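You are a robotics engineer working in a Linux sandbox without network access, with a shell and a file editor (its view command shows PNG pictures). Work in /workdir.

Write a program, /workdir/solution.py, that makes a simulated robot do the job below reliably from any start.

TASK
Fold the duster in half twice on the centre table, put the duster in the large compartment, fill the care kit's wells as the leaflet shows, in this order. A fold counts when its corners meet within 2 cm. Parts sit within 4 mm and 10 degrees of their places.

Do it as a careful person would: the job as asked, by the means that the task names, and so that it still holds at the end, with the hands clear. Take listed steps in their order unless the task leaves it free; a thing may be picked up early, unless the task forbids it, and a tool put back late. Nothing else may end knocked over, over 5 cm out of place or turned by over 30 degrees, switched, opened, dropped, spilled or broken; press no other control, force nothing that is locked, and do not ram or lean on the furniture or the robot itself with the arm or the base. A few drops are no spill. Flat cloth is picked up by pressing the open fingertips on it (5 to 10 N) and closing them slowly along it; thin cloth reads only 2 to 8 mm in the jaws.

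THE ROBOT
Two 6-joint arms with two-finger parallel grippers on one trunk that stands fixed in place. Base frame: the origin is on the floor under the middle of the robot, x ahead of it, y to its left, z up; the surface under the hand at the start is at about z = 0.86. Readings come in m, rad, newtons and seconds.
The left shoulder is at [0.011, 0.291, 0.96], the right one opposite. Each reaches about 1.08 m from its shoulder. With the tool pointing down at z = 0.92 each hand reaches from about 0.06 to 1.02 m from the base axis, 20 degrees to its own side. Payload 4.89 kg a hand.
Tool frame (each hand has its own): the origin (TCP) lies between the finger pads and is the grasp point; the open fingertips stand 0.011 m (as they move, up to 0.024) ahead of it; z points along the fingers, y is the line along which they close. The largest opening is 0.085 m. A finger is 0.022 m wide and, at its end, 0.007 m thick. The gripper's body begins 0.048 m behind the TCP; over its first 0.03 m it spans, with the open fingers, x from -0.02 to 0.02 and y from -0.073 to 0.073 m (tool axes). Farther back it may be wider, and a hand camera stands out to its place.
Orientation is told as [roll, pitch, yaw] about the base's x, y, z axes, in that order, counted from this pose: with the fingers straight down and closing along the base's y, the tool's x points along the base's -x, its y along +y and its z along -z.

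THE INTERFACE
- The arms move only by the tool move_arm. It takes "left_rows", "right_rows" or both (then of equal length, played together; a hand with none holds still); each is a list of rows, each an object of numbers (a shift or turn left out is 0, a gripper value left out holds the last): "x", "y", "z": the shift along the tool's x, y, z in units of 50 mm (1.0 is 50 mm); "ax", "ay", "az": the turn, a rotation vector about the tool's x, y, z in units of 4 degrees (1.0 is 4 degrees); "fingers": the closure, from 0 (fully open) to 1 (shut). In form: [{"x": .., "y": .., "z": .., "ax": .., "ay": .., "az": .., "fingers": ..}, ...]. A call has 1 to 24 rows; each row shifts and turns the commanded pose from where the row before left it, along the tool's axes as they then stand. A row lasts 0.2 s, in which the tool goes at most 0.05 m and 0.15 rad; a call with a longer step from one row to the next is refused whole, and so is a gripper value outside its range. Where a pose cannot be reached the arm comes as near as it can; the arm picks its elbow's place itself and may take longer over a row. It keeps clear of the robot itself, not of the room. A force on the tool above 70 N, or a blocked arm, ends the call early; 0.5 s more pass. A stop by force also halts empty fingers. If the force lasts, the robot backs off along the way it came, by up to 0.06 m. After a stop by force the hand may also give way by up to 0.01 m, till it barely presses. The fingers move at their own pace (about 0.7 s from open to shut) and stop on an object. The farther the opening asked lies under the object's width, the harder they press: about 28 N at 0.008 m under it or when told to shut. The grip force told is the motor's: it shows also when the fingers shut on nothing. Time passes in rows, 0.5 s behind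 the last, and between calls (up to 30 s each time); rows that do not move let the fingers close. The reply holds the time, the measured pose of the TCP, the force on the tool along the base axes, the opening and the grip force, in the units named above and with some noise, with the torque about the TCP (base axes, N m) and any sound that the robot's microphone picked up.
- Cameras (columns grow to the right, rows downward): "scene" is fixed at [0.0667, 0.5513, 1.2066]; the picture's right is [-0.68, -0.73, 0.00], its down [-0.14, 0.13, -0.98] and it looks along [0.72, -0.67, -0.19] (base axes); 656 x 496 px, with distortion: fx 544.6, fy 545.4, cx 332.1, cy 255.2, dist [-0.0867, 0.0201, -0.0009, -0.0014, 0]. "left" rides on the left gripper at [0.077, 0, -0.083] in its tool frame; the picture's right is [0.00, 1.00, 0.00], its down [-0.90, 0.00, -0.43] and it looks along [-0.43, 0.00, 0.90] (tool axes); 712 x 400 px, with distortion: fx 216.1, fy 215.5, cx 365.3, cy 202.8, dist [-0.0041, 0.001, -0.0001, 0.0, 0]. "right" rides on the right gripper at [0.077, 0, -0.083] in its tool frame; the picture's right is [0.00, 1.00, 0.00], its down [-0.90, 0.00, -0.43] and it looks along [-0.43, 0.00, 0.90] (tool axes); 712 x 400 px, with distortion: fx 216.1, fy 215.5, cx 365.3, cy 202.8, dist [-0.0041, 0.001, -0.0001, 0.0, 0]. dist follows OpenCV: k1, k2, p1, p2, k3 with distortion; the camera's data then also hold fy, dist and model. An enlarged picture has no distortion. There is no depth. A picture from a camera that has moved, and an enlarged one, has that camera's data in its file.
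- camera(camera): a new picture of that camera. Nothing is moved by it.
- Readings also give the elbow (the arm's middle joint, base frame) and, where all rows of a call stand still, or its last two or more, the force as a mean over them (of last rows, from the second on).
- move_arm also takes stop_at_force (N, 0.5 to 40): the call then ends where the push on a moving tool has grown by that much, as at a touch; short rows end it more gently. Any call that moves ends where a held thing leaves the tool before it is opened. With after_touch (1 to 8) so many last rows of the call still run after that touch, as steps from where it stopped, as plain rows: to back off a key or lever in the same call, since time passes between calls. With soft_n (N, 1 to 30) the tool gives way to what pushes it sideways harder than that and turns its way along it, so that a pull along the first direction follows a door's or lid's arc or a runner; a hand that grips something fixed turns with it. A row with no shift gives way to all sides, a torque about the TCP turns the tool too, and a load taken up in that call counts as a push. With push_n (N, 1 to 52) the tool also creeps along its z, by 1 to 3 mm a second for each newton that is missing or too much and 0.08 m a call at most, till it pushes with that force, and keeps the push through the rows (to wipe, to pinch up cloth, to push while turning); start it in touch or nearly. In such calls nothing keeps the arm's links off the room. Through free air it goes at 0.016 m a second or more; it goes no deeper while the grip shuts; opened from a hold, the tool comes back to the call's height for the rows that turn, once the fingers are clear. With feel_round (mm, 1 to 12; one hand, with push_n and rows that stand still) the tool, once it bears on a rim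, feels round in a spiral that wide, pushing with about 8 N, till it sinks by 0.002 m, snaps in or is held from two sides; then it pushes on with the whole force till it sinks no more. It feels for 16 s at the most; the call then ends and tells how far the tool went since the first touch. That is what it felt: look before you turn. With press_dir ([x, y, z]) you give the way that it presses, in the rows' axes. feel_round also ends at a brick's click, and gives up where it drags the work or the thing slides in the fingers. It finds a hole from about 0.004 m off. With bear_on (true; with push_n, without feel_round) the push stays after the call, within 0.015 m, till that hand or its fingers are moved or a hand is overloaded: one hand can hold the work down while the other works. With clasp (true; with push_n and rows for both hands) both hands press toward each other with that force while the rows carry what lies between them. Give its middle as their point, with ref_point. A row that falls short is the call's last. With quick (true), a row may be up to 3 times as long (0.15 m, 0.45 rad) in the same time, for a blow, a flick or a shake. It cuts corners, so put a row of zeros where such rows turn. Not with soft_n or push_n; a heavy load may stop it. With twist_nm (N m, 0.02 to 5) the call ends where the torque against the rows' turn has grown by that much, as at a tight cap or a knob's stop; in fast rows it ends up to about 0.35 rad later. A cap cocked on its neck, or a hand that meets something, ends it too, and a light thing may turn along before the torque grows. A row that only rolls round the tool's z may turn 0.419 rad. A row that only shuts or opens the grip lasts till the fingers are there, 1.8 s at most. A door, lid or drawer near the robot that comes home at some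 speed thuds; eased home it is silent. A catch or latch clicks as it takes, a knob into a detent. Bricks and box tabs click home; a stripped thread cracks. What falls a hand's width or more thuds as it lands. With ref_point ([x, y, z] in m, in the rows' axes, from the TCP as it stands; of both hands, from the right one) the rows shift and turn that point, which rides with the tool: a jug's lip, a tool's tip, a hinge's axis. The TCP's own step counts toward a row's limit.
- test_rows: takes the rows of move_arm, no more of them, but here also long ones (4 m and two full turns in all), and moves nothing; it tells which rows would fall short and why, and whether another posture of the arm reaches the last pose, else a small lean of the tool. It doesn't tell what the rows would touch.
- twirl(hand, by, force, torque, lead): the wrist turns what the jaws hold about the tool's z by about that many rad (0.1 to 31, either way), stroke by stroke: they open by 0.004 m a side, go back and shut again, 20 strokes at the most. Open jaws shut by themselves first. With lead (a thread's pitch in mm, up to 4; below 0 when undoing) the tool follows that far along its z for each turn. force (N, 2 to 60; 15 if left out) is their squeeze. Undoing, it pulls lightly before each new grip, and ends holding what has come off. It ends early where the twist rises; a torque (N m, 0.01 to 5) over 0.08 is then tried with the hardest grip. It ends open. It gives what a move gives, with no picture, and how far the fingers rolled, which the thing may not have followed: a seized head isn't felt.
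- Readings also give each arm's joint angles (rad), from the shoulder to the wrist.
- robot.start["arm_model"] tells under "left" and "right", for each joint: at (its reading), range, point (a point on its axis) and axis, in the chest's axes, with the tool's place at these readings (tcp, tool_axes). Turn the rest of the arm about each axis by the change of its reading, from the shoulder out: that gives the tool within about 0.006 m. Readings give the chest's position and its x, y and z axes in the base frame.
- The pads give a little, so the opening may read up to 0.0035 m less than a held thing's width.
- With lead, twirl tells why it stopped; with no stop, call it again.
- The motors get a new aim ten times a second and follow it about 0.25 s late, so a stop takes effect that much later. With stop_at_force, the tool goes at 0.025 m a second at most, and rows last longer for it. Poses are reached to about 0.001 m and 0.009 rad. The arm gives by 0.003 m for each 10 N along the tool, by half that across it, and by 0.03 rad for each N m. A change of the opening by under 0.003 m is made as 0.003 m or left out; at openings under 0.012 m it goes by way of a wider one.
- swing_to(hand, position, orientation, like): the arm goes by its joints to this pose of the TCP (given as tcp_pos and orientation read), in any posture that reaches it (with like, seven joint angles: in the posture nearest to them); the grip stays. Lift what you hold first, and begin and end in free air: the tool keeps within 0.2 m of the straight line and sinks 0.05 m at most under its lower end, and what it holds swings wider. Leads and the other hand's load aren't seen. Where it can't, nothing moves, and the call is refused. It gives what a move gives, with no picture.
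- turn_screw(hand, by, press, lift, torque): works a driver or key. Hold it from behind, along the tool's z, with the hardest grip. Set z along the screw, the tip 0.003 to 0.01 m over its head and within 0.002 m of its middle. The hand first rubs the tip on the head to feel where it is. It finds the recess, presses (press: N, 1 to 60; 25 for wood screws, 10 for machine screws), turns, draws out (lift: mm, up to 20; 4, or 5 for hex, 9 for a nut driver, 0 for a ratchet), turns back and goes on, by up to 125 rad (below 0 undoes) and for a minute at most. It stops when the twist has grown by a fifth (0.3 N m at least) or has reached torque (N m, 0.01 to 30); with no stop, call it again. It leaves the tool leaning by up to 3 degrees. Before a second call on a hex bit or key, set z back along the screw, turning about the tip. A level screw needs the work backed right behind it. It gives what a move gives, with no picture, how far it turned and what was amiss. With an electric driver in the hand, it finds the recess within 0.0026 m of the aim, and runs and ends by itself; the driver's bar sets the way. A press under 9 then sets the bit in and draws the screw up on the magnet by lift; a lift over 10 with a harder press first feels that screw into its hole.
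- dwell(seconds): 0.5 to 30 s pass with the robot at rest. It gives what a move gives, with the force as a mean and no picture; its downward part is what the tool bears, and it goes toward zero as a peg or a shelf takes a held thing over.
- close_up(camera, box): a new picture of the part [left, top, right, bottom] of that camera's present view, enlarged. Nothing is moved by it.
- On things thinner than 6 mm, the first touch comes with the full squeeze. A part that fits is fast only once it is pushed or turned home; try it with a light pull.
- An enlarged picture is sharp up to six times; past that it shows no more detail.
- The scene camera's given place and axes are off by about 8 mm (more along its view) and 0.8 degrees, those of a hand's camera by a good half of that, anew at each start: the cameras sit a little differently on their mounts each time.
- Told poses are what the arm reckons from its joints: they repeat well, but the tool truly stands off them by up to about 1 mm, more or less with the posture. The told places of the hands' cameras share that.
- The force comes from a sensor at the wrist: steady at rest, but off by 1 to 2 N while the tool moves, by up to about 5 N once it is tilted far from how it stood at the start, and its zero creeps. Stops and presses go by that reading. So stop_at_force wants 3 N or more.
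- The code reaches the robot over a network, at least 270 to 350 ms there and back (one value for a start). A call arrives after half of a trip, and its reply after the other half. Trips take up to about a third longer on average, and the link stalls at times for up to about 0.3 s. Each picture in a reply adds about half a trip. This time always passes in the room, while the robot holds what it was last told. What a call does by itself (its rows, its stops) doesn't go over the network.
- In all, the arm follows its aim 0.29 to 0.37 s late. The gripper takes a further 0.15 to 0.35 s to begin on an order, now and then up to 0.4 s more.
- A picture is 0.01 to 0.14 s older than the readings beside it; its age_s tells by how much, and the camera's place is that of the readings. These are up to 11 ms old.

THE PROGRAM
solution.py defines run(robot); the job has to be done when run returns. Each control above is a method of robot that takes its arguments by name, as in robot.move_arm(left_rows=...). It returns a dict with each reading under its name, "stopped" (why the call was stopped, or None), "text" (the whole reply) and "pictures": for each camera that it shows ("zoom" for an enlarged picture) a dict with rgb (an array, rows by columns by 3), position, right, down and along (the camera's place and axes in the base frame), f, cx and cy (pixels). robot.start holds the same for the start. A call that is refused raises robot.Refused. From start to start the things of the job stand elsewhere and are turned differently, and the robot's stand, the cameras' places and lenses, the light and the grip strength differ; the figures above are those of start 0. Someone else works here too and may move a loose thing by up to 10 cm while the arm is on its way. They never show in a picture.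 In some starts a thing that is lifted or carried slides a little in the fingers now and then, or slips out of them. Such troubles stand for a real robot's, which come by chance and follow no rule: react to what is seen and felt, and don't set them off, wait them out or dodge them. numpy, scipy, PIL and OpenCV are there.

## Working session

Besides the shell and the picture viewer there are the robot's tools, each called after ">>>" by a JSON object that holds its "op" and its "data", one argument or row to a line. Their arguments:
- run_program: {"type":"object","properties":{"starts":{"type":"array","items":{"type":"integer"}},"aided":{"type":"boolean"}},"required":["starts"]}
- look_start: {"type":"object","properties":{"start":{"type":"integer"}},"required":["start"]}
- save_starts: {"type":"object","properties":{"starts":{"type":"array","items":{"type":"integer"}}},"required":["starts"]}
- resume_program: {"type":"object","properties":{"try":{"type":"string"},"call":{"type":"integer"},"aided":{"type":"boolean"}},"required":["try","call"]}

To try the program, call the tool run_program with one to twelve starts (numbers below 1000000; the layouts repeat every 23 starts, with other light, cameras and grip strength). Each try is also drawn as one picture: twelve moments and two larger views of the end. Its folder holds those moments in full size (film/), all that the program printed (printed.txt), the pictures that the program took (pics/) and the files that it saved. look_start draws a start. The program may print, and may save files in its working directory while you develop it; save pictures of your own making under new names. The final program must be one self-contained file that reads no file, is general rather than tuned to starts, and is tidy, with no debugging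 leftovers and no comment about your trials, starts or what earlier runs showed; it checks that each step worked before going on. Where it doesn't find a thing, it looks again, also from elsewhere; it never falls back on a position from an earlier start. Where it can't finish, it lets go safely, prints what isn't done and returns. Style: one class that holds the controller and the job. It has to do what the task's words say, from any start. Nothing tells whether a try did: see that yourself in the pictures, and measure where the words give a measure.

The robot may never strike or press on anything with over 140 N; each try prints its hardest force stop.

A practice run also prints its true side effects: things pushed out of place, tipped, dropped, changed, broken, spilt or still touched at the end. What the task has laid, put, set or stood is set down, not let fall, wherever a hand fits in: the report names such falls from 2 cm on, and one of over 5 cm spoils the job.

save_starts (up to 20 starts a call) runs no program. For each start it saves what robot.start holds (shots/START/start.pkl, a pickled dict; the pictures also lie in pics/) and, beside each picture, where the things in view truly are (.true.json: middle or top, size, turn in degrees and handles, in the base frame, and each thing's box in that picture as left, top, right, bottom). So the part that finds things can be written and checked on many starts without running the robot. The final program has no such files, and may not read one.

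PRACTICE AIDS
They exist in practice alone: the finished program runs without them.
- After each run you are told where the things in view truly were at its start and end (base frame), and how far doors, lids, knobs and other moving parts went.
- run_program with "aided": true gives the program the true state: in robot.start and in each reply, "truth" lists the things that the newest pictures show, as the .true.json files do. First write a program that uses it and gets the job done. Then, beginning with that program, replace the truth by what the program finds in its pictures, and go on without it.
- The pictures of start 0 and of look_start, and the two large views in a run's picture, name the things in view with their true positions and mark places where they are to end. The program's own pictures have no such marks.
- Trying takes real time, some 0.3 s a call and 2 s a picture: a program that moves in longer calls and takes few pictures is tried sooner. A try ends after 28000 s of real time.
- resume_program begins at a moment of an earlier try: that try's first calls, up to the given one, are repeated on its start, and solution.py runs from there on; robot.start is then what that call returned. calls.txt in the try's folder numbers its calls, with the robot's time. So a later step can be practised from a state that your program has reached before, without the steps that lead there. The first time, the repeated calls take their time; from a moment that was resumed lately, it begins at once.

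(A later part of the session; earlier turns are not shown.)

```bash
cd /workdir; cat src/30_camera.py
```

```text
    # ---- cameras ----

    def view_of(self, hand, picture):
        told = np.column_stack([picture["right"], picture["down"], picture["along"]])
        view = {"hand": hand, "rgb": picture["rgb"], "told": (vec(*picture["position"]), told),
                "focal": vec(picture["f"], picture.get("fy", picture["f"])), "centre": vec(picture["cx"], picture["cy"]),
                "dist": picture.get("dist", np.zeros(5)), "tool": self.pose(hand), "opening": self.width(hand)}
        return self.developed(view)

    @staticmethod
    def mounted(view, mount):
        """A view whose told camera pose is corrected by a shift and a turn in the camera's own axes."""
        position, axes = view["told"]
        return {**view, "position": position + axes @ mount[:3], "axes": axes @ turn(mount[3:])}

    def developed(self, view):
        """Adds the corrected pose, balanced colours and the mask of what the fingers leave free."""
        view = self.mounted(view, self.mount[view["hand"]])
        white = self.white[view["hand"]]
        colours = cv2.GaussianBlur((view["rgb"] / (170.0 if white is None else white)).astype(np.float32), (0, 0), 0.8)
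        hsv = cv2.cvtColor(colours, cv2.COLOR_RGB2HSV)
        hsv[..., 0] = (hsv[..., 0] + 30) % 360 - 30
        free = np.ones(colours.shape[:2], np.float32)
        point, axes = view["tool"]
        tips, links = self.finger_balls(view["opening"]), self.hand_balls(view["opening"])[:16]
        for balls, side in itertools.product((tips, links), (-1, 1)):
            cloud = (balls[:, None, :3] + (balls[:, None, 3:] + 0.0015) * CORNERS)[side * balls[:, 1] > 0].reshape(-1, 3)
            self.blank(free, view, point + cloud @ axes.T)
        return {**view, "colours": colours, "tones": np.log(colours + 0.25), "hsv": hsv, "free": free, "likeness": {}}

    @staticmethod
    def blank(mask, view, cloud):
        cv2.fillConvexPoly(mask, cv2.convexHull(np.clip(project(view, cloud), -5000, 5000).astype(np.int32)), 0)

    def picture(self, hand):
        return self.view_of(hand, self.call("camera", camera=hand)["pictures"][hand])

    def close_up(self, hand, points):
        """An enlarged view of the space that the given points span."""
        lens = self.robot.start["pictures"][hand]
        point, axes = self.pose(hand)
        now = self.mounted({"told": (point + axes @ CAMERA_MOUNT, axes @ CAMERA_AXES), "focal": lens["f"],
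                            "centre": vec(lens["cx"], lens["cy"]), "dist": np.zeros(5)}, self.mount[hand])
        pixels = project(now, np.reshape(points, (-1, 3)))
        size = vec(*lens["rgb"].shape[1::-1])
        half = np.minimum(np.maximum(np.ptp(pixels, axis=0) / 2, size / 12), size / 2)
        middle = np.clip((pixels.min(0) + pixels.max(0)) / 2, half, size - half)
        box = [int(round(edge)) for edge in (*(middle - half), *(middle + half))]
        return self.view_of(hand, self.call("close_up", camera=hand, box=box)["pictures"]["zoom"])

    def viewpoint(self, hand, target, distance, axes=TOOL_DOWN):
        """A free pose, leant as little as can be from the given axes, that has the target in clear sight."""
        leant, _ = self.leanings(axes)
        for further in (0.0, 0.04, 0.08, 0.14):
            points = target - leant @ ((distance + further) * CLEAR_SIGHT + CAMERA_MOUNT)
            good = self.reachable(hand, points, leant, STRETCH - 0.005)
            good &= self.clearance(hand, points, leant, FULL_OPENING) > 0.02
            good &= self.apart_from_other(hand, points, leant) > 0.02
            if good.any():
                return points[np.argmax(good)], leant[np.argmax(good)]
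        raise Trouble("no place to look from")

    def look(self, hand, target, distance, extent, axes=TOOL_DOWN):
        """Brings a camera to bear on a box (half sizes: extent) around the target and returns the view."""
        self.travel({hand: self.viewpoint(hand, target, distance, axes)}, FULL_OPENING if self.load[hand] is None else None)
        self.call("dwell", seconds=0.5)
        return self.close_up(hand, target + extent * CORNERS)

    # ---- finding the case ----

    def well(self, name):
        return placed(self.case, vec(*PARTS[name]["well"], CASE_FLOOR))

    def plate_middle(self):
        return placed(self.case, vec(0, (PLATE_AREA[2] + PLATE_AREA[3]) / 2, PLATE))

    def spot_case(self, view):
        """How well the case's dark rim and free wells can be matched in a wide view, and its place and turn there."""
        step, area, half = 0.002, (0.35, 1.3, -0.9, 0.5), 0.23
        pixels = project(view, grid(area, step, RIM - 0.003))
        plan, shown = sample(view["tones"][..., 1], pixels), sample(view["free"], pixels) > 0.99
        plan[~shown] = plan[shown].mean()
        cells = grid((-half, half + step / 2, -half, half + step / 2), step, 0)
        best = -1.0, None
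        for angle in np.radians(np.arange(-42, 43, 3)):
            local = cells @ turn(angle * UP)
            dark = inside(local, CASE_AREA) & ~inside(local, PLATE_AREA)
            used = inside(local, CASE_AREA, 0.012) & ~inside(local, COMPARTMENT_AREA)
            for name, part in PARTS.items():
                well = np.linalg.norm(local[..., :2] - part["well"], axis=-1) < part["shape"][0][0] + WELL_PLAY
                dark, used = dark | well, used & ~(well & (name in self.seated))
            pattern = ((dark[used].mean() - dark) * used).astype(np.float32)
            weight = (used / used.sum()).astype(np.float32)
            spread = cv2.matchTemplate(plan ** 2, weight, cv2.TM_CCORR) - cv2.matchTemplate(plan, weight, cv2.TM_CCORR) ** 2
            fit = cv2.matchTemplate(plan, pattern, cv2.TM_CCORR) / (used.sum() * pattern[used].std() * np.sqrt(spread + 0.003))
            row, column = np.unravel_index(np.argmax(fit), fit.shape)
            if fit[row, column] > best[0]:
                best = fit[row, column], vec(area[0] + half + row * step, area[2] + half + column * step, angle)
        return best

    def plate_edges(self, eye):
        """Points on the free wells' rims and the plate's border as seen from an eye, the ways onto the plate, and weights."""
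        ring = np.array([heading(angle) for angle in np.arange(32) * np.pi / 16])
        pieces = [(vec(*part["well"], PLATE) + (part["shape"][0][0] + WELL_PLAY) * ring, ring, np.ones(len(ring)))
                  for name, part in PARTS.items() if name not in self.seated]
        near, far, right, left = PLATE_AREA
        corners = np.array([(near, right, PLATE), (far, right, PLATE), (far, left, PLATE), (near, left, PLATE)])
        for start, end in zip(corners, np.roll(corners, -1, 0)):
            inward = np.cross(UP, unit(end - start))
            line = np.linspace(start, end, 22)[1:-1] + (RIM - PLATE) * UP * ((eye - start) @ inward < 0)
            pieces.append((line, np.tile(inward, (len(line), 1)), np.full(len(line), 0.25)))
        return [np.concatenate(column) for column in zip(*pieces)]

    def fit_case(self, views, case, mount=None, reaches=(0.005, 0.002, 0.001), play=0.1):
        """Fits the case, and a camera's mount if one is given, to the plate's edges; also tells the share that fits."""
        guess = np.concatenate([case, [] if mount is None else mount])
        doubt = vec(play, play, 6 * play, *[0.015] * 3, *[0.025] * 3)[:len(guess)]

        def shown(view, values, points):
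            return project(view if mount is None else self.mounted(view, values[3:]), placed(values, points))

        def misses(values):
            return np.concatenate([weights * np.sum((shown(view, values, points) - edges) * normals, -1)
                                   for view, points, edges, normals, weights in seen] + [(values - guess) / doubt])

        values, masks = guess, [self.unhidden(view) for view in views]
        for reach in reaches:
            seen, count = [], 0
            for view, mask in zip(views, masks):
                points, inward, weights = self.plate_edges(in_frame(values, view["position"]))
                pixels = shown(view, values, points)
                normals = unit(shown(view, values, points + 1e-4 * np.cross(inward, UP)) - pixels)[:, ::-1] * vec(-1, 1)
                normals *= np.sign(np.sum(normals * (shown(view, values, points + 1e-4 * inward) - pixels), -1))[:, None]
                span = max(2.0, reach * pixels_per_metre(view, placed(values, points.mean(0))))
                edges, steepness = nearest_edges(view["tones"][..., 1], pixels, normals, span)
                visible = sample(mask, pixels[None])[0] > 0.99
                good = visible & (steepness > 0.015)
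                seen.append((view, points[good], edges[good], normals[good], weights[good]))
                count += visible.sum()
            values = least_squares(misses, values, loss="cauchy", f_scale=0.7, x_scale=0.001).x
        gaps = misses(values)[:-len(guess)] / np.concatenate([weights for *_, weights in seen])
        return values, np.sum(np.abs(gaps) < 2.0) / max(count, 16)

    def set_case(self, case):
        """Takes a new pose of the case, and of the parts that sit in it."""
        self.case = case
        self.fixtures["case"] = [box_on(case, CASE_AREA, TABLE, RIM), box_on(case, PLATE_AREA, PLATE, 2.0),
                                 box_on(case, COMPARTMENT_AREA, CASE_FLOOR + self.lining, 2.0)]
        for name in self.seated:
            self.parts[name] = {"foot": self.well(name), "axis": UP, "mark": 1.0}

    def balance(self, view):
        """Takes the grey board's colour beside the case as that camera's white."""
        local = grid(widened(CASE_AREA, 0.045), 0.004, BOARD)
        pixels = project(view, placed(self.case, local[~inside(local, CASE_AREA, 0.015) & (local[..., 0] < 0)]))[None]
        self.white[view["hand"]] = np.median(sample(view["rgb"], pixels)[sample(view["free"], pixels) > 0.99], 0)

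    def find_board(self, view):
        step = 0.002
        self.bench = self.case
        cells = grid(widened(CASE_AREA, 0.2), step, BOARD)
        grey = np.clip(2 - sample(view["hsv"][..., 1], project(view, placed(self.bench, cells))) / 0.07, -1, 1)
        grey[inside(cells, CASE_AREA, 0.02)] = 0
        cover = ndimage.uniform_filter(grey, np.round(BOARD_SIZE / step).astype(int), mode="constant", cval=-1)
        x, y, _ = cells.reshape(-1, 3)[np.argmax(cover + 2 * inside(cells, (0, 0, 0, 0), 0.06))] - step / 2
        self.board = widened((x, x, y, y), *BOARD_SIZE / 2)
        self.fixtures["board"] = [box_on(self.bench, self.board, TABLE, BOARD)]

    def look_for_case(self):
        """Finds the case from high above and returns the view that shows it."""
        last = [] if self.case is None else [self.case + vec(-0.03, 0, 0)]
        for place in last + [(0.76, -0.2), (0.85, 0.0), (0.8, -0.45)]:
            wide = self.look("right", at_height(place, TABLE), 0.45, vec(0.25, 0.4 if last else 0.5, 0))
            fit, case = self.spot_case(wide)
            if fit > 0.45:
                self.set_case(self.fit_case([wide], case)[0])
                return wide
        raise Trouble("the care kit was not found")

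    def find_case(self):
        """Finds the case and its board, and with its wells finds how the right hand's camera is mounted."""
        self.fixtures["unseen"] = [UNSEEN]
        wide = self.look_for_case()
        views = [self.look("right", self.plate_middle(), distance, vec(0.11, 0.07, 0),
                           turn(vec(roll, pitch, 0)) @ turn(yaw * UP) @ TOOL_DOWN)
                 for yaw, pitch, roll, distance in ((1.4, 0, 0.3, 0.25), (0.6, 0.35, -0.25, 0.33), (0, -0.35, 0, 0.23),
                                                    (-1.4, 0, -0.3, 0.25), (0, 0.15, 0, 0.23))]
        values, fit = self.fit_case(views, self.case, np.zeros(6), (0.007, 0.003, 0.001, 0.001))
        if fit < 0.6:
            raise Trouble("the wells could not be measured")
        self.mount["right"] = values[3:]
        self.set_case(values[:3])
        self.balance(self.developed(wide))
        self.find_board(self.developed(wide))

    def support(self, points, margin=0.0):
        """The height of the surface under points."""
        local = in_frame(self.case, points)
        return np.select([inside(local, PLATE_AREA), inside(local, CASE_AREA),
                          inside(in_frame(self.bench, points), self.board, margin)],
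                         [PLATE, CASE_FLOOR + self.lining, BOARD], TABLE)

    # ---- finding the parts ----

    @staticmethod
    def length(name):
        return PARTS[name]["shape"][-1][2]

    def middle(self, name):
        return self.parts[name]["foot"] + self.parts[name]["axis"] * self.length(name) / 2

    def unhidden(self, view, name=None):
        """The mask of the pixels that neither the fingers nor the parts (but for the named one) cover."""
        mask = view["free"].copy()
        if self.grip:
            self.blank(mask, view, view["tool"][0] + self.load["right"][:-8, :3] @ view["tool"][1].T)
        distances = {other: np.linalg.norm(self.middle(other) - view["position"]) for other in self.parts}
        for other, part in self.parts.items():
            if other != name and part["mark"] > 0 and distances[other] < distances.get(name, 9) + 0.01:
                for radius, low, high, _ in PARTS[other]["shape"]:
                    low = PLATE - CASE_FLOOR if other in self.seated and low == 0 else low - 0.001
                    self.blank(mask, view, outline(view, part["foot"][None], part["axis"][None],
                                                   (radius + 0.001, low, high + 0.001))[0][0])
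        return mask

    def outlines(self, name, view, foot, axis, count=8):
        """The colour and the outline of each of a part's cylinders; what is sunk into the plate has no share."""
        shape = PARTS[name]["shape"]
        for index, cylinder in enumerate(shape):
            points, pixels, normals, share = outline(view, foot, axis, cylinder, count, *shape[index + 1:])
            sunk = (points[..., 2] < PLATE - 0.002) & inside(in_frame(self.case, foot), PLATE_AREA)[:, None]
            yield cylinder[3], points, pixels, normals, share * ~sunk

    def evidence(self, name, views, masks, foot, axis, gap):
        """For arrays of poses: how well the visible outline shows the part's colour against another, and how much is visible."""
        total = seen = 0.0
        for view, mask in zip(views, masks):
            span = (gap * pixels_per_metre(view, foot + axis * self.length(name) / 2))[:, None, None]
            for index, (colour, _, pixels, normals, share) in enumerate(self.outlines(name, view, foot, axis)):
                within, without = pixels - span * normals, pixels + span * normals
                step = np.linalg.norm(sample(view["tones"], within) - sample(view["tones"], without), axis=-1)
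                share = (0.4 if index and colour == "black" else 1.0) * share * sample(mask, within)
                tint = sample(likeness(view, colour), within)
                total += np.sum(share * tint * np.minimum(step / COLOURS[colour][3], 1), -1)
                seen += share.sum(-1)
        return total / np.maximum(seen, min(0.3 + 0.3 * len(views), 1.2)), seen

    def fit_part(self, name, views, foot, axis, play, masks=None):
        """Moves a part's rough pose within its play (shifts, turns) till its outline lies on edges; marks it from 0 to 1.

        Each picture may shift a little as well, as the arm's readings are not exact.
        """
        masks = masks or [self.unhidden(view, name) for view in views]
        half = self.length(name) / 2
        start = foot + half * axis
        scales = [pixels_per_metre(view, start) for view in views]
        values = np.zeros(5 + 2 * len(views))

        def posed(values):
            shifted = [{**view, "centre": view["centre"] + 0.0007 * scale * shift}
                       for view, scale, shift in zip(views, scales, values[5:].reshape(-1, 2))]
            return start + values[:3] @ play[0], turn(values[3:5] @ play[1]), shifted

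        def gaps(values):
            centre, turned, shifted = posed(values)
            return np.concatenate([np.sum((project(shifted[index], centre + local @ turned.T) - edges) * normals, -1) / scales[index]
                                   for index, local, edges, normals in seen])

        for reach in (0.005, 0.003, 0.002, 0.001):
            centre, turned, shifted = posed(values)
            seen, columns = [], []
            for index, (view, mask, scale) in enumerate(zip(shifted, masks, scales)):
                for colour, (points,), (pixels,), (normals,), (share,) in self.outlines(
                        name, view, (centre - half * turned @ axis)[None], (turned @ axis)[None], 16):
                    rough = 0.0007 * (colour == "bristle")
                    edges, steepness = nearest_edges(view["tones"], pixels, normals, max(1.5, (reach + rough) * scale),
                                                     likeness(view, colour), 0.0012 * scale)
                    tint = sample(likeness(view, colour), (edges - 0.0012 * scale * normals)[None])[0]
                    seen.append((index, (points - centre) @ turned, edges, normals))
                    columns.append([share * (sample(mask, pixels[None])[0] > 0.99), 0 * share + rough,
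                                    np.minimum(steepness / (0.2 * COLOURS[colour][3]), 1) * (0.5 + 0.5 * tint)])
            shares, roughness, trusts = np.hstack(columns)
            for _ in range(3):
                now = gaps(values)
                slopes = np.stack([gaps(values + 1e-3 * step) - now for step in np.eye(len(values))], 1) / 1e-3
                weights = shares * trusts / (1 + (now / (0.3 * reach + roughness)) ** 2) / 0.0001 ** 2
                values = values - np.linalg.solve(slopes.T * weights @ slopes + np.eye(len(values)),
                                                  slopes.T * weights @ now + values)
        centre, turned, shifted = posed(values)
        foot, axis = centre - half * turned @ axis, turned @ axis
        fitting = np.sum(shares * trusts * (np.abs(gaps(values)) < 0.0007 + roughness)) / max(shares.sum(), 0.6)
        shown, visible = self.evidence(name, shifted, masks, foot[None], axis[None], 0.0015)
        return {"foot": foot, "axis": axis, "mark": np.sqrt(shown[0] * fitting), "visible": visible[0]}

    def best_fits(self, name, views, masks, foot, axis, play, count):
        """Fits the most promising few of many rough poses."""
        marks = self.evidence(name, views, masks, foot, axis, 0.0025)[0]
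        radius, _, body, _ = PARTS[name]["shape"][0]
        others = [other for other, part in self.parts.items() if other == name or part["mark"] == 0]
        for height in (0.3 * body, 0.7 * body):
            marks[self.distance(foot + height * axis, [*others, *self.fixtures]) < radius - 0.004] = 0
        for _ in range(count):
            best = np.argmax(marks)
            if marks[best] > 0.15:
                yield self.fit_part(name, views, foot[best], axis[best], play(axis[best]), masks)
            marks[(np.linalg.norm(foot - foot[best], axis=1) < 0.012) & (axis @ axis[best] > 0.95)] = 0

    def search(self, name, views, places, askew):
        """The best pose of a part near any of the given places (standing, lying or, if asked, askew) and its close rivals."""
        radius, _, body, colour = PARTS[name]["shape"][0]
        half = self.length(name) / 2
        masks = [self.unhidden(view, name) for view in views]
        floor = places + (self.support(places) - places[:, 2])[:, None] * UP
        lures = []
        for view, mask in zip(views, masks):
            busy = np.linalg.norm(cv2.morphologyEx(view["tones"], cv2.MORPH_GRADIENT, np.ones((3, 3))), axis=-1)
            lure = (likeness(view, colour) * mask * (0.1 + np.minimum(2 * busy / COLOURS[colour][3], 1) ** 2)).astype(np.float32)
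            size = radius * view["focal"][0] / max(view["position"][2] - PLATE, 0.1)
            lures.append(cv2.GaussianBlur(lure, (0, 0), size) - 0.7 * cv2.GaussianBlur(lure, (0, 0), 2.5 * size))

        def tilted(tilt, count, around=2 * np.pi):
            return [np.cos(tilt) * UP + np.sin(tilt) * heading(angle) for angle in np.arange(count) * around / count]

        ends = len(PARTS[name]["shape"])
        postures = [([UP] + tilted(0.38, 4 if half < radius else 0), half, 700), (tilted(np.pi / 2, 10 * ends, np.pi * ends), radius, 700)]
        if askew:
            postures += [(tilted(tilt, 14), body / 2 * np.cos(tilt) + radius * np.sin(tilt) - 0.005, 300) for tilt in (0.4, 0.8, 1.2)]
        found = []
        for axes, rise, count in postures:
            middles = floor + rise * UP
            lure = np.max([sample(image, project(view, middles)[:, None])[:, 0] for view, image in zip(views, lures)], 0)
            middles = middles[np.argsort(-lure)[:count]]
            axis = np.repeat(axes, len(middles), 0)
            foot = np.tile(middles, (len(axes), 1)) - axis * (half if rise == half else body / 2)
            found += self.best_fits(name, views, masks, foot, axis, lambda rough: freedom(rough, 0.01 if askew else 0.003, 0.15),
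                                    4 if count > 300 else 2)
        rivals = []
        for part in sorted(found, key=lambda part: -part["mark"]):
            apart = all(np.linalg.norm(part["foot"] - other["foot"] + half * (part["axis"] - other["axis"])) > 0.02 for other in rivals)
            if apart and part["mark"] > max([0.7 * SURE] + [other["mark"] - 0.15 for other in rivals]):
                rivals.append(part)
        return rivals[:3]

    def top_first(self, name, views, part):
        """Turns a lying part's pose end for end if its seam, or else its place beside the board, says so."""
        foot, axis, length = part["foot"], part["axis"], self.length(name)
        if len(PARTS[name]["shape"]) > 1:
            return part
        vote = 10 * axis[2] if abs(axis[2]) > 0.5 else 0.02 * np.sign(axis @ (foot - at_height(self.bench, foot[2])))
        for view in views if PARTS[name]["seam"] and abs(axis[2]) <= 0.5 else ():
            near = unit(np.cross(axis, np.cross(view["position"] - foot, axis)))
            band = PARTS[name]["shape"][0][0] * turn(np.linspace(-0.9, 0.9, 15)[:, None] * axis) @ near
            for sign, height in ((1, SEAM * length), (-1, (1 - SEAM) * length)):
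                pixels = project(view, foot + (height + np.arange(-0.0035, 0.0036, 0.00025))[:, None, None] * axis + band)
                if sample(view["free"], pixels).min() > 0.99:
                    tones = sample(view["tones"], pixels)
                    line = np.median(np.linalg.norm(2 * tones[5:-5] - tones[:-10] - tones[10:], axis=-1), 1)
                    vote += sign * line.max()
        return part if vote > 0 else {**part, "foot": foot + length * axis, "axis": -axis}

    def levelled(self, name, views, part):
        """A fitted pose made exact if the part plainly stands or lies on a level surface, else None."""
        radius, _, body, _ = PARTS[name]["shape"][0]
        foot, axis = part["foot"], part["axis"]
        under = self.support(foot + np.outer([0.005, body - 0.005], axis))
        if axis[2] > np.cos(0.2):
            top = foot + axis * self.length(name)
            foot, axis = at_height(top, self.support(top, radius / 2)), UP
        elif abs(axis[2]) < 0.3 and under[0] == under[1]:
            foot, axis = at_height(foot, under[0] + radius), unit(at_height(axis, 0))
        else:
            return None
        level = self.fit_part(name, views, foot, axis, freedom(axis))
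        in_case = inside(in_frame(self.case, foot), CASE_AREA, 0.01)
        return level if level["mark"] > part["mark"] - 0.15 and not in_case else None

    def inspect(self, name, guess):
        """Measures a part's doubtful pose from close by and from three sides."""
        half = self.length(name) / 2
        middle = guess["foot"] + half * guess["axis"]
        views = [self.look("right", middle, 0.23, half + 0.025, turn(lean) @ turn(yaw * UP) @ TOOL_DOWN)
                 for yaw, lean in ((1.2, vec(0.3, 0, 0)), (0, vec(0, -0.3, 0)), (-1.2, vec(-0.3, 0, 0)))]
        places = at_height(middle, 0) + grid(widened((0, 0, 0, 0), 0.025), 0.002, 0).reshape(-1, 3)
        fits = [self.fit_part(name, views, guess["foot"], guess["axis"], freedom(guess["axis"], 0.02, 0.3)),
                *self.search(name, views, places, True)]
        part = self.top_first(name, views, max(fits, key=lambda part: part["mark"]))
        log("inspected", name, guess["mark"], part["mark"], self.err(name, part))
        return self.levelled(name, views, part) or part

    def sits(self, name, views):
        """Whether views show a part standing in its well."""
        part = self.fit_part(name, views, self.well(name), UP, freedom(UP, lean=0.15 if len(views) > 1 else 1e-4))
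        log("sits", name, len(views), part["mark"], part["visible"], (part["foot"] - self.well(name)) * 1000, part["axis"][2])
        top = part["foot"] + self.length(name) * (part["axis"] - UP)
        return part["mark"] > (LIKELY if name in self.seated else SURE) and np.linalg.norm(top - self.well(name)) < 0.0045

    def check_case(self):
        """Finds the case anew and sees which parts sit in their wells; returns the views of the plate."""
        self.look_for_case()
        views = [self.look("right", self.plate_middle() + 0.02 * UP, 0.28, vec(0.13, 0.1, 0.02), turn(vec(roll, 0.1, 0)) @ TOOL_DOWN)
                 for roll in (0.4, -0.4)]
        self.set_case(self.fit_case(views, self.case)[0])
        self.seated = {name for name in PARTS if self.sits(name, views)}
        self.set_case(self.case)
        return views

    def survey(self):
        """Looks for all parts: in front of the case first, then farther round for those that are missing."""
        self.fixtures["unseen"] = [UNSEEN]
        views, doubts = self.check_case() if self.parts else [], {}
        wanted = sorted(set(PARTS) - self.seated, key=lambda name: list(COLOURS).index(PARTS[name]["shape"][0][3]))
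        for name in set(wanted) & set(self.parts):
            self.parts[name]["mark"] = 0.0
        near, _, right, left = self.board
        for x, ys in ((near + 0.05, (right + 0.03, (right + left) / 2, left)), (near + 0.2, (left, 0, right - 0.05)),
                      (near + 0.12, (right - 0.12, -0.1, 0.1, left + 0.15))):
            if not wanted:
                break
            views += [self.look("right", placed(self.bench, vec(x, y, PLATE)), 0.31, vec(0.12, 0.19, 0)) for y in ys]
            places = placed(self.bench, grid((near - 0.06, x + 0.13, min(ys) - 0.18, max(ys) + 0.16), 0.004, 0).reshape(-1, 3))
            for name in list(wanted):
                rivals = self.search(name, views, places, len(views) > 5)
                log("search", name, len(views), vec(0, *[r["mark"] for r in rivals]), self.err(name, rivals[0]) if rivals else "")
                if rivals:
                    level = self.levelled(name, views, self.top_first(name, views, rivals[0]))
                    self.parts[name] = level or rivals[0]
                    doubts[name] = [] if level and len(rivals) == 1 else rivals
                    if rivals[0]["mark"] > (SURE if PARTS[name]["shape"][0][3] not in ("black", "white") else 0.55):
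                        wanted.remove(name)
        for name, rivals in doubts.items():
            if rivals:
                self.parts[name] = max((self.inspect(name, rival) for rival in rivals), key=lambda part: part["mark"])
        del self.fixtures["unseen"]
```

```bash
cd /workdir; cat src/40_parts.py; cat src/dbg.py e8.py rp.py ed.py
```

```text
    # ---- handling the parts ----

    def grips(self, name):
        """Ways to hold a part, cheapest first: (cost, lean from its axis, its foot and its axis in the tool frame)."""
        radius, _, body, _ = PARTS[name]["shape"][0]
        tip, length = tip_ahead(2 * radius), self.length(name)
        heights = np.arange(0.0005, length, 0.001)
        options = []
        for lean, height, beyond in itertools.product(np.radians([0, 10, 20, 30, 38, 45, 52, 64, 75, 90, 105]),
                                                      np.arange(0.01, body - 0.005, 0.004), (0.0, 0.005, 0.01)):
            for side in (1, -1) if lean else (1,):
                axis = vec(side * np.sin(lean), 0, -np.cos(lean))
                foot = vec(0, 0, tip - beyond) - height * axis
                x, _, z = (foot + heights[:, None] * axis).T
                held = heights[(np.abs(x) < 0.0105) & (z < tip) & (z > tip - 0.037) & (heights < body)]
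                fouls = (np.abs(x) < 0.02 + radius) & (z - radius * np.sin(lean) < tip - np.where(heights < body, 0.04, 0.056))
                if len(held) >= 10 and not fouls.any() and (beyond == 0 or lean > 0.6):
                    cost = 0.06 * max(22 - len(held), 0) + 15 * abs(held.mean() - 0.45 * length)
                    options.append((cost + (2 * lean if lean < 0.6 else abs(lean - (0.8 if lean < 1 else 1.57))), lean, foot, axis))
        return sorted(options, key=lambda option: option[0])

    @staticmethod
    def holds(grip, foot, axis, spins):
        """Tool poses, one for each spin about its axis, that hold a part at the given pose in the given grip."""
        first = unit(np.cross(UP if abs(axis[2]) < 0.95 else vec(1, 0, 0), axis))
        closing = turn(np.outer(spins, axis)) @ first
        world = tool_axes(np.broadcast_to(axis, closing.shape), closing)
        axes = world @ tool_axes(grip[3], vec(0, 1, 0)).T
        return foot - axes @ grip[2], axes

    def take_as_held(self, name, part):
        """Notes how a part at a pose lies in the right hand, and points round it, and under it, to keep clear of things."""
        point, axes = self.pose("right")
        foot, axis = (part["foot"] - point) @ axes * vec(1, 0, 1), unit(part["axis"] @ axes * vec(1, 0, 1))
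        self.grip = 0.0, np.arccos(-axis[2]), foot, axis
        ring = turn(np.outer(np.arange(8) * np.pi / 4, axis)) @ vec(0, 1, 0)
        points = np.vstack([foot + height * axis + 1.08 * radius * ring for radius, low, high, _ in PARTS[name]["shape"]
                            for height in np.linspace(low, high, 3)])
        points = np.vstack([points, points[:8] - SAG * UP @ axes])
        self.load["right"] = np.column_stack([points, np.zeros(len(points))])

    def held_pose(self):
        point, axes = self.pose("right")
        return {"foot": point + axes @ self.grip[2], "axis": axes @ self.grip[3], "mark": 1.0}

    def best_hold(self, name, grip, foot, axis, spare, at_well=False):
        """The cost and the spin of the best way to stand at a part's pose, with the fingers so much wider than it."""
        spins = np.arange(36) * np.pi / 18 if abs(axis[2]) > 0.2 else vec(0, np.pi)
        points, axes = self.holds(grip, foot, axis, spins)
        good = axes[:, 2, 2] < -0.57
        for rise in (0.0, 0.045):
            good &= self.reachable("right", points + rise * UP, axes, STRETCH + 0.004 * (rise > 0))
        if not good.any():
            return np.inf, 0.0
        spins, points, axes = spins[good], points[good], axes[good]
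        opening = 2 * PARTS[name]["shape"][0][0] + spare
        floor = np.min([self.clearance("right", points, axes, size, list(self.parts), False) for size in (opening, opening - spare)], 0)
        around = np.min([self.clearance("right", points + rise * UP, axes, opening, [name, *self.fixtures], False)
                         for rise in (0.0, 0.02, 0.045)], 0)
        cost = (3 * np.clip(1 - around / 0.008, 0, 1) + 0.3 * np.clip(1 - floor / 0.003, 0, 1) + 2 * np.abs(axes[:, 2, 1])
                + (0.5 if at_well else 0.2) * (1 + axes[:, 0, 0]) + 0.1 * np.abs(self.skeleton("right", points, axes)["roll"]))
        cost[(around < 0.001) | (floor < 0.0005)] = np.inf
        return cost.min(), spins[np.argmin(cost)]

    def free_spots(self, name, origin, lying):
        """Level places away from the duster's side where a part can be put down, the nearest and roomiest first."""
        near, far, right, left = self.board
        radius = self.length(name) / 2 if lying else PARTS[name]["shape"][0][0]
        local = grid((near + 0.012, far - 0.1, right - 0.14, left - 0.12), 0.012, 0).reshape(-1, 3)
        level = ~inside(local, self.board, radius + 0.02) | inside(local, self.board, -radius - 0.008) & (not lying)
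        spots = placed(self.bench, local[level & (local[:, 0] > near + radius)])
        spots = spots[~inside(in_frame(self.case, spots), CASE_AREA, radius + 0.012)]
        spots[:, 2] = self.support(spots)
        room = np.minimum(self.distance(spots + 0.015 * UP, [name, *self.fixtures]) - radius, 0.05)
        cost = np.linalg.norm(spots - origin, axis=1) - 12 * room
        chosen = []
        for index in np.argsort(cost):
            if room[index] > 0.02 and all(np.linalg.norm(spots[index] - other) > 0.05 for other in chosen):
                chosen.append(spots[index])
        return chosen[:5]

    def plan_move(self, name, to_well):
        """How to take a part nearer to its well: straight in, else stood up, else laid with its top toward the robot."""
        radius = PARTS[name]["shape"][0][0]
        part = self.held_pose() if self.grip else self.parts[name]
        toward = -heading(self.bench[2])
        beds = [spot + radius * UP - toward * self.length(name) / 2 for spot in self.free_spots(name, part["foot"], True)]
        for at_well, least, most, feet, axis in ((True, 0.0, 0.6, [self.well(name)] if to_well else [], UP),
                                                 (False, 0.0, 1.0, self.free_spots(name, part["foot"], False), UP),
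                                                 (False, 0.6, 2.5, beds, toward)):
            best = {"cost": np.inf}
            for grip in [self.grip] if self.grip else self.grips(name):
                if feet and grip[0] < best["cost"] and least <= grip[1] < most:
                    taking, spin = (0.0, 0.0) if self.grip else self.best_hold(name, grip, part["foot"], part["axis"], TAKING_ROOM)
                    for rank, foot in enumerate(feet if grip[0] + taking < best["cost"] else ()):
                        putting, end_spin = self.best_hold(name, grip, foot, axis, LEAVING_ROOM, at_well)
                        cost = grip[0] + taking + putting + 0.2 * rank
                        if cost < best["cost"]:
                            best = {"cost": cost, "grip": grip, "spin": spin, "at_well": at_well,
                                    "foot": foot, "axis": axis, "end_spin": end_spin}
            if best["cost"] < np.inf:
                return best
        raise Trouble("no way to move the " + name)

    def hold_pose(self, grip, part, spin):
        points, axes = self.holds(grip, part["foot"], part["axis"], [spin])
        return points[0], axes[0]

    def hover(self, pose, opening):
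        """The lowest pose straight above the given one that is well clear of everything."""
        points = pose[0] + np.outer(np.arange(0.015, 0.16, 0.005), UP)
        axes = np.broadcast_to(pose[1], (len(points), 3, 3))
        free = self.clearance("right", points, axes, opening) > 0.013
        if self.load["right"] is None:
            free &= self.clearance("right", points, axes, 0.01) > 0.013
        return self.within_reach("right", points[min(len(free) - np.argmin(free[::-1]), len(free) - 1) if not free.all() else 0], pose[1])

    def seen_again(self, name, view):
        """A resting part's pose fitted anew in one view."""
        return self.fit_part(name, [view], self.parts[name]["foot"], self.parts[name]["axis"], freedom(self.parts[name]["axis"]))

    def all_in_place(self, view, target):
        """Whether the loose parts round the target are still where they were last seen, as far as a view shows."""
        for name, known in self.parts.items():
            if name not in self.seated | {target} and known["mark"] > 0 and np.linalg.norm(self.middle(name) - self.middle(target)) < 0.16:
                part = self.seen_again(name, view)
                if part["visible"] > 0.7 and part["mark"] < 0.8 * LIKELY:
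                    log("moved?", name, part["mark"], part["visible"], self.err(name, known))
                    return False
        return True

    def approach(self, name, to_well):
        """Brings the hand over a part, confirms by sight where it is, and returns the plan for moving it."""
        doubted = None
        for _ in range(4):
            if self.parts.get(name, {"mark": 0})["mark"] == 0:
                self.survey()
                if name in self.seated:
                    return None
                if self.parts.get(name, {"mark": 0})["mark"] == 0:
                    raise Trouble("the " + name + " was not found")
            plan, before = self.plan_move(name, to_well), self.parts[name]
            self.travel({"right": self.hover(self.hold_pose(plan["grip"], before, plan["spin"]), FULL_OPENING)}, FULL_OPENING)
            undisturbed = doubted is not None or self.all_in_place(self.picture("right"), name)
            part = self.seen_again(name, self.close_up("right", self.middle(name) + (self.length(name) / 2 + 0.015) * CORNERS))
            moved = np.linalg.norm(part["foot"] - before["foot"])
            log("approach", name, plan["at_well"], plan["cost"], "lean", plan["grip"][1], undisturbed, part["mark"], moved, self.err(name, part))
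            if undisturbed and part["mark"] > (LIKELY if moved < 0.004 else SURE):
                self.parts[name] = part
                if moved < 0.004:
                    return plan
            elif doubted is not None and np.linalg.norm(doubted - before["foot"]) < 0.005:
                return plan
            else:
                doubted, before["mark"] = before["foot"], 0.0
        raise Trouble("the " + name + " could not be seen clearly")

    def gripping(self, name):
        return abs(self.width("right") - 2 * PARTS[name]["shape"][0][0] + 0.001) < 0.0045

    def steer(self, offset, goal):
        """Shifts the right hand sideways till the readings put a point of the tool frame over the goal."""
        for _ in range(3):
            point, axes = self.pose("right")
            miss = at_height(goal - point - axes @ offset, 0)
            if np.linalg.norm(miss) < 0.0003:
                break
            self.shift(["right"], miss)

    def take(self, name, plan):
        point, axes = self.hold_pose(plan["grip"], self.parts[name], plan["spin"])
        width = 2 * PARTS[name]["shape"][0][0]
        self.move([{"right": (self.hover((point, axes), width + TAKING_ROOM)[0], axes)}], opening=width + TAKING_ROOM)
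        stop = self.move([{"right": (point, axes)}], 0.006, stop_at_force=6)
        if stop and np.linalg.norm(self.pose("right")[0] - point) > 0.004:
            raise Trouble("the fingers met something above the " + name)
        self.steer(plan["grip"][2], self.parts[name]["foot"])
        self.stay(["right"], 3, np.linspace(width + 0.006, width - 0.01, 3))
        self.call("dwell", seconds=0.5)
        if not self.gripping(name):
            raise Trouble("the " + name + " is not in the fingers: %.4f" % self.width("right"))
        self.take_as_held(name, self.parts.pop(name))

    def skimming(self, ways):
        """Row poses through waypoints, each as low as is clear of things, and how far the held part is over the ground."""
        points, axes = self.trace([{"right": pose} for pose in ways], CARRY_STEP, 0.09)["right"]
        points, axes = np.vstack([self.aim["right"][0], points]), np.concatenate([[self.aim["right"][1]], axes])
        points[:, 2] = 0
        centres, radii = self.balls("right", points, axes, self.width("right"))
        rungs = np.arange(1.09, 0.875, -0.005)
        free = np.array([(self.distance(centres + rung * UP) - radii).min(-1) > 0.007 for rung in rungs])
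        lowest = rungs[np.maximum(np.argmin(free, 0) - 1, 0)]
        rows = np.arange(len(points))
        points[:, 2] = np.max(lowest - 0.01 * np.maximum(np.abs(rows[:, None] - rows) - 1, 0), 1)
        bottom = points[:, 2] + (axes[:, 2] @ self.load["right"][:, :3].T).min(1)
        return points, axes, bottom - self.support(points)

    def carry(self, name, goal):
        """Takes the held part to a pose gently and low, and as far as can be over the case, whose walls would stop a roll."""
        middle = self.grip[2] + self.grip[3] * self.length(name) / 2
        near, far, right, left = widened(CASE_AREA, -0.045)

        def over_case(pose, aside):
            local = np.clip(in_frame(self.case, pose[0] + pose[1] @ middle) + vec(0, aside, 0), (near, right, 0), (far, left, 2))
            return placed(self.case, local) - pose[1] @ middle, pose[1]

        best = np.inf, None
        for ways in [[over_case(self.aim["right"], aside), over_case(goal, 0), goal] for aside in (0, -0.07, 0.07)] + [[goal]]:
            points, axes, fall = self.skimming(ways)
            exposed = ~inside(in_frame(self.case, points + axes @ middle), CASE_AREA, -0.015)
            turning = np.linalg.norm(np.gradient(axes @ self.grip[3], axis=0), axis=1) > 0.02
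            risk = np.sum((fall + 0.02) * (1 + exposed * (2 + 3 * turning)))
            if risk < best[0] and self.reachable("right", points, axes, STRETCH + 0.008).all():
                best = risk, (points, axes)
        if best[1] is None:
            return self.travel({"right": goal}, step=CARRY_STEP)
        stop = (self.move([{"right": (best[1][0][0], best[1][1][0])}], CARRY_STEP) or self.play({"right": best[1]})
                or self.move([{"right": goal}], CARRY_STEP))
        if stop:
            raise Trouble("the arm was stopped: " + stop)

    def track_case(self, view):
        """Measures the case anew from close by, so that the arm's own small errors drop out; tells whether it could."""
        case, fit = self.fit_case([view], self.case, reaches=(0.004, 0.002, 0.001), play=0.004)
        log("sight", fit, (placed(case, vec(0, -0.1, 0)) - placed(self.case, vec(0, -0.1, 0)))[:2] * 1000)
        if fit > 0.45:
            self.set_case(case)
        return fit > 0.45

    def lower(self, goal):
        """Lowers the held part till it touches; returns how far above its goal its foot should then be."""
        down = self.held_pose()["foot"][2] - goal[2] + 0.008
        self.shift(["right"], -down * UP, step=0.004, stop_at_force=4)
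        log("lower", (self.held_pose()["foot"] - goal) * 1000, vec(*self.state["right_contact_force"]))
        return self.held_pose()["foot"][2] - goal[2]

    def set_down(self, plan):
        """Brings the held part down on its goal, feeling for the well if it meets the rim; returns how far it stays short."""
        goal = plan["foot"]
        point, axes = self.hold_pose(self.grip, plan, plan["end_spin"])
        self.move([{"right": (at_height(point, self.aim["right"][0][2]), axes)}], CARRY_STEP)
        over = goal[2] + (0.023 if plan["at_well"] else 0.01)
        if self.shift(["right"], min(over - self.held_pose()["foot"][2], 0) * UP, step=0.005, stop_at_force=4):
            return self.held_pose()["foot"][2] - goal[2]
        self.steer(self.grip[2], goal)
        short = self.lower(goal)
        if plan["at_well"] and 0.008 < short < PLATE - CASE_FLOOR + 0.006:
            self.stay(["right"], 3, push_n=5, feel_round=4, press_dir=(-UP @ self.aim["right"][1]).tolist())
            log("feel", (self.held_pose()["foot"] - goal) * 1000)
            if self.held_pose()["foot"][2] < goal[2] + short - 0.0015:
                short = self.lower(goal)
        return short

    def put(self, name, plan):
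        """Carries the held part to its goal. One that has slid in the fingers is stood on a free spot, to be taken anew."""
        sighted = True
        for _ in range(3):
            self.carry(name, self.hover(self.hold_pose(self.grip, plan, plan["end_spin"]), self.width("right")))
            if self.gripping(name) and plan["at_well"]:
                sighted = self.track_case(self.close_up("right", plan["foot"] + vec(-0.01, 0, 0.015) + vec(0.06, 0.08, 0) * CORNERS))
                plan["foot"] = self.well(name)
                log("inhand", name, self.err(name, self.held_pose()))
            short = self.set_down(plan) if self.gripping(name) and (sighted or not plan["at_well"]) else np.inf
            if not self.gripping(name):
                break
            if short < (0.008 if plan["at_well"] else 0.04):
                self.let_go(name, {"foot": plan["foot"], "axis": plan["axis"], "mark": float(sighted)})
                return plan["at_well"]
            if short < np.inf:
                held = self.held_pose()
                self.take_as_held(name, {**held, "foot": at_height(held["foot"], min(held["foot"][2], PLATE))})
                self.shift(["right"], 0.02 * UP, step=0.01)
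            log("REGRIP", name, short)
            plan = self.plan_move(name, False)
        raise Trouble("the " + name + " could not be put down")

    def let_go(self, name, part):
        opening = 2 * PARTS[name]["shape"][0][0] + LEAVING_ROOM
        self.stay(["right"], 4, np.minimum(opening, np.linspace(opening - 0.006, opening + 0.003, 4)))
        self.grip = self.load["right"] = None
        self.parts[name] = part
        point, axes = self.aim["right"]
        self.move([{"right": (point + 0.015 * UP, axes)}, {"right": self.hover((point, axes), FULL_OPENING)}], 0.012)

    def check_seat(self, name):
        """Looks whether the part just let go stands in its well."""
        self.stay(["right"], 3, FULL_OPENING)
        view = self.close_up("right", self.middle(name) + vec(0.06, 0.08, 0.04) * CORNERS)
        self.seated.add(name)
        self.track_case(view)
        if not self.sits(name, [view]):
            self.survey()

    def recover(self, name):
        """After a trouble: puts down what is still held, draws the hand back and looks at everything anew."""
        self.fixtures.pop("unseen", None)
        if self.grip and self.gripping(name):
            self.shift(["right"], (TABLE - 0.02 - self.held_pose()["foot"][2]) * UP, step=0.005, stop_at_force=4)
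        self.grip = self.load["right"] = None
        self.stay(["right"], 3, min(max(self.width("right"), 2 * PARTS[name]["shape"][0][0] + LEAVING_ROOM), FULL_OPENING))
        point, axes = self.aim["right"]
        self.move([{"right": self.within_reach("right", at_height(point, max(point[2], 1.02)), axes)}], 0.02)
        self.survey()

    def move_part(self, name, to_well):
        """One move of a part toward its well; tells whether it went as planned."""
        try:
            plan = self.approach(name, to_well)
            if plan:
                self.take(name, plan)
                if self.put(name, plan):
                    self.check_seat(name)
            return True
        except Trouble as trouble:
            log("TROUBLE", trouble)
            self.recover(name)
            return False

    def fill_wells(self):
        """Seats the parts in the leaflet's order, and goes over them again as long as a last look finds one amiss."""
        patience = dict.fromkeys(PARTS, 10)
        for _ in range(3):
            for name in PARTS:
                while name not in self.seated and patience[name] > 0:
                    patience[name] -= 1 if self.move_part(name, True) else 3
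            self.survey()
            if all(name in self.seated or patience[name] <= 0 for name in PARTS):
                break

import pickle, time, sys
_log = open('log.txt', 'w');_job=[];_dump=open('views.pkl','wb');LIMIT=[900]
def log(*a):
    _log.write('%4.0f '%(_job[0].state['time_s'] if _job else 0)+' '.join(str(np.round(x, 3 if np.abs(x).max()<1.5 else 1).tolist()) if isinstance(x, (np.ndarray, np.floating, float)) else str(x).replace('\n',' ')[:150] for x in a) + '\n'); _log.flush()
def thing(s, name):
    for t in s.state.get('truth', []):
        if t['name'] == name: s.__dict__.setdefault('_seen', {})[name] = t
    return s.__dict__.get('_seen', {}).get(name)
TN=dict(zip(PARTS,['fret oil bottle','polish bottle','guitar slide','dusting brush','lube stick','bridge pin tube','wax pot','pick tin']))
def _err(s,name,part):
    t=[t for t in s.state.get('truth', []) if t['name']==TN[name]]
    if not t:return 'err ?'
    return 'err %s tilt %s/%.0f'%(np.round((part['foot']+part['axis']*s.length(name)/2-t[0]['centre'])*1000,1).tolist(),t[0]['tilt'],np.degrees(np.arccos(np.clip(part['axis'][2],-1,1))))
CareKitJob.err=_err
_init=CareKitJob.__init__
def _i(s,r):_init(s,r);_job.append(s)
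CareKitJob.__init__=_i
_call=CareKitJob.call
def _c(s,control,**k):
    if s.state['time_s']-s.robot.start['time_s']>LIMIT[0]:raise RuntimeError('time limit')
    return _call(s,control,**k)
CareKitJob.call=_c
_view=CareKitJob.view_of;_n=[0]
def _v(s,hand,picture):
    v=_view(s,hand,picture);f=sys._getframe(2);by=[]
    while f and len(by)<3:by.append(f.f_code.co_name);f=f.f_back
    d={k:v[k] for k in('hand','told','focal','centre','dist','tool','opening')};d['png']=cv2.imencode('.png',np.ascontiguousarray(v['rgb']),[cv2.IMWRITE_PNG_COMPRESSION,1])[1]
    pickle.dump(dict(view=d,by=by,t=s.state['time_s'],truth=s.state.get('truth'),job={k:x for k,x in s.__dict__.items() if k not in('robot','state','_seen') and not callable(x)},state={k:x for k,x in s.state.items() if k not in('pictures','truth','text')}),_dump);_dump.flush()
    return v
CareKitJob.view_of=_v

def guarded(f):
    def run(robot):
        import traceback
        try:f(robot)
        except Exception:_log.write(traceback.format_exc()[-700:]);_log.flush()
    return run
@guarded
def run(robot):
    s=CareKitJob(robot);t0=time.time()
    s.rest('left');s.find_case();log('case',s.case,np.array(s.board),s.mount['right'],s.white['right'])
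    s.survey()
    s.fill_wells();s.rest('right');log('done',len(s.seated),time.time()-t0)
# replay of dumped views
import sys,time,pickle,glob
sys.path.insert(0,'/workdir')
def log(*a):pass
exec(''.join(open(f).read() for f in sorted(glob.glob('/workdir/src/[0-8]*.py'))))
from ds import mont
import fake
TN=dict(zip(PARTS,['fret oil bottle','polish bottle','guitar slide','dusting brush','lube stick','bridge pin tube','wax pot','pick tin']))
CareKitJob.err=lambda *a:''
def recs(run):
    f=open('/workdir/runs/%s/views.pkl'%run,'rb')
    while True:
        try:yield pickle.load(f)
        except (EOFError,pickle.UnpicklingError):return
_F=fake.Fake(0)
def load(r):
    j=CareKitJob(_F);j.__dict__.update(pickle.loads(pickle.dumps(r['job'])));j.state=dict(r['state']);v=dict(r['view']);v['rgb']=cv2.imdecode(v.pop('png'),1)
    return j,j.developed(v)
def tr(r,name):
    return next((t for t in r['truth'] or [] if t['name']==TN.get(name,name)),None)
def draw(j,n,v,p,im,col=(255,0,255)):
    for c,pts,pix,nn,sh in j.outlines(n,v,p['foot'][None],p['axis'][None],16):
        for q,w in zip(pix[0],sh[0]):
            if w>0 and np.abs(q).max()<2000:cv2.circle(im,tuple(np.round(q).astype(int).tolist()),2,col,-1)
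    return im
def text(im,s):cv2.putText(im,s,(4,20),0,0.7,(255,255,0),2);return im
def sub(f,a,b,n=1):
    f='/workdir/src/'+f+'.py';s=open(f).read();assert a in s,(f,a[:70]);open(f,'w').write(s.replace(a,b,n))
def method(f,name,new):
    """replace a whole method"""
    import re
    f='/workdir/src/'+f+'.py';s=open(f).read();m=re.search(r'(    @staticmethod\n)?    def '+name+r'\(.*?(?=\n    (def |@static|# ----)|\Z)',s,re.S);assert m,name
    open(f,'w').write(s[:m.start()]+new.strip('\n')+'\n'+s[m.end():] if new.strip() else s[:m.start()]+s[m.end()+1:])
```

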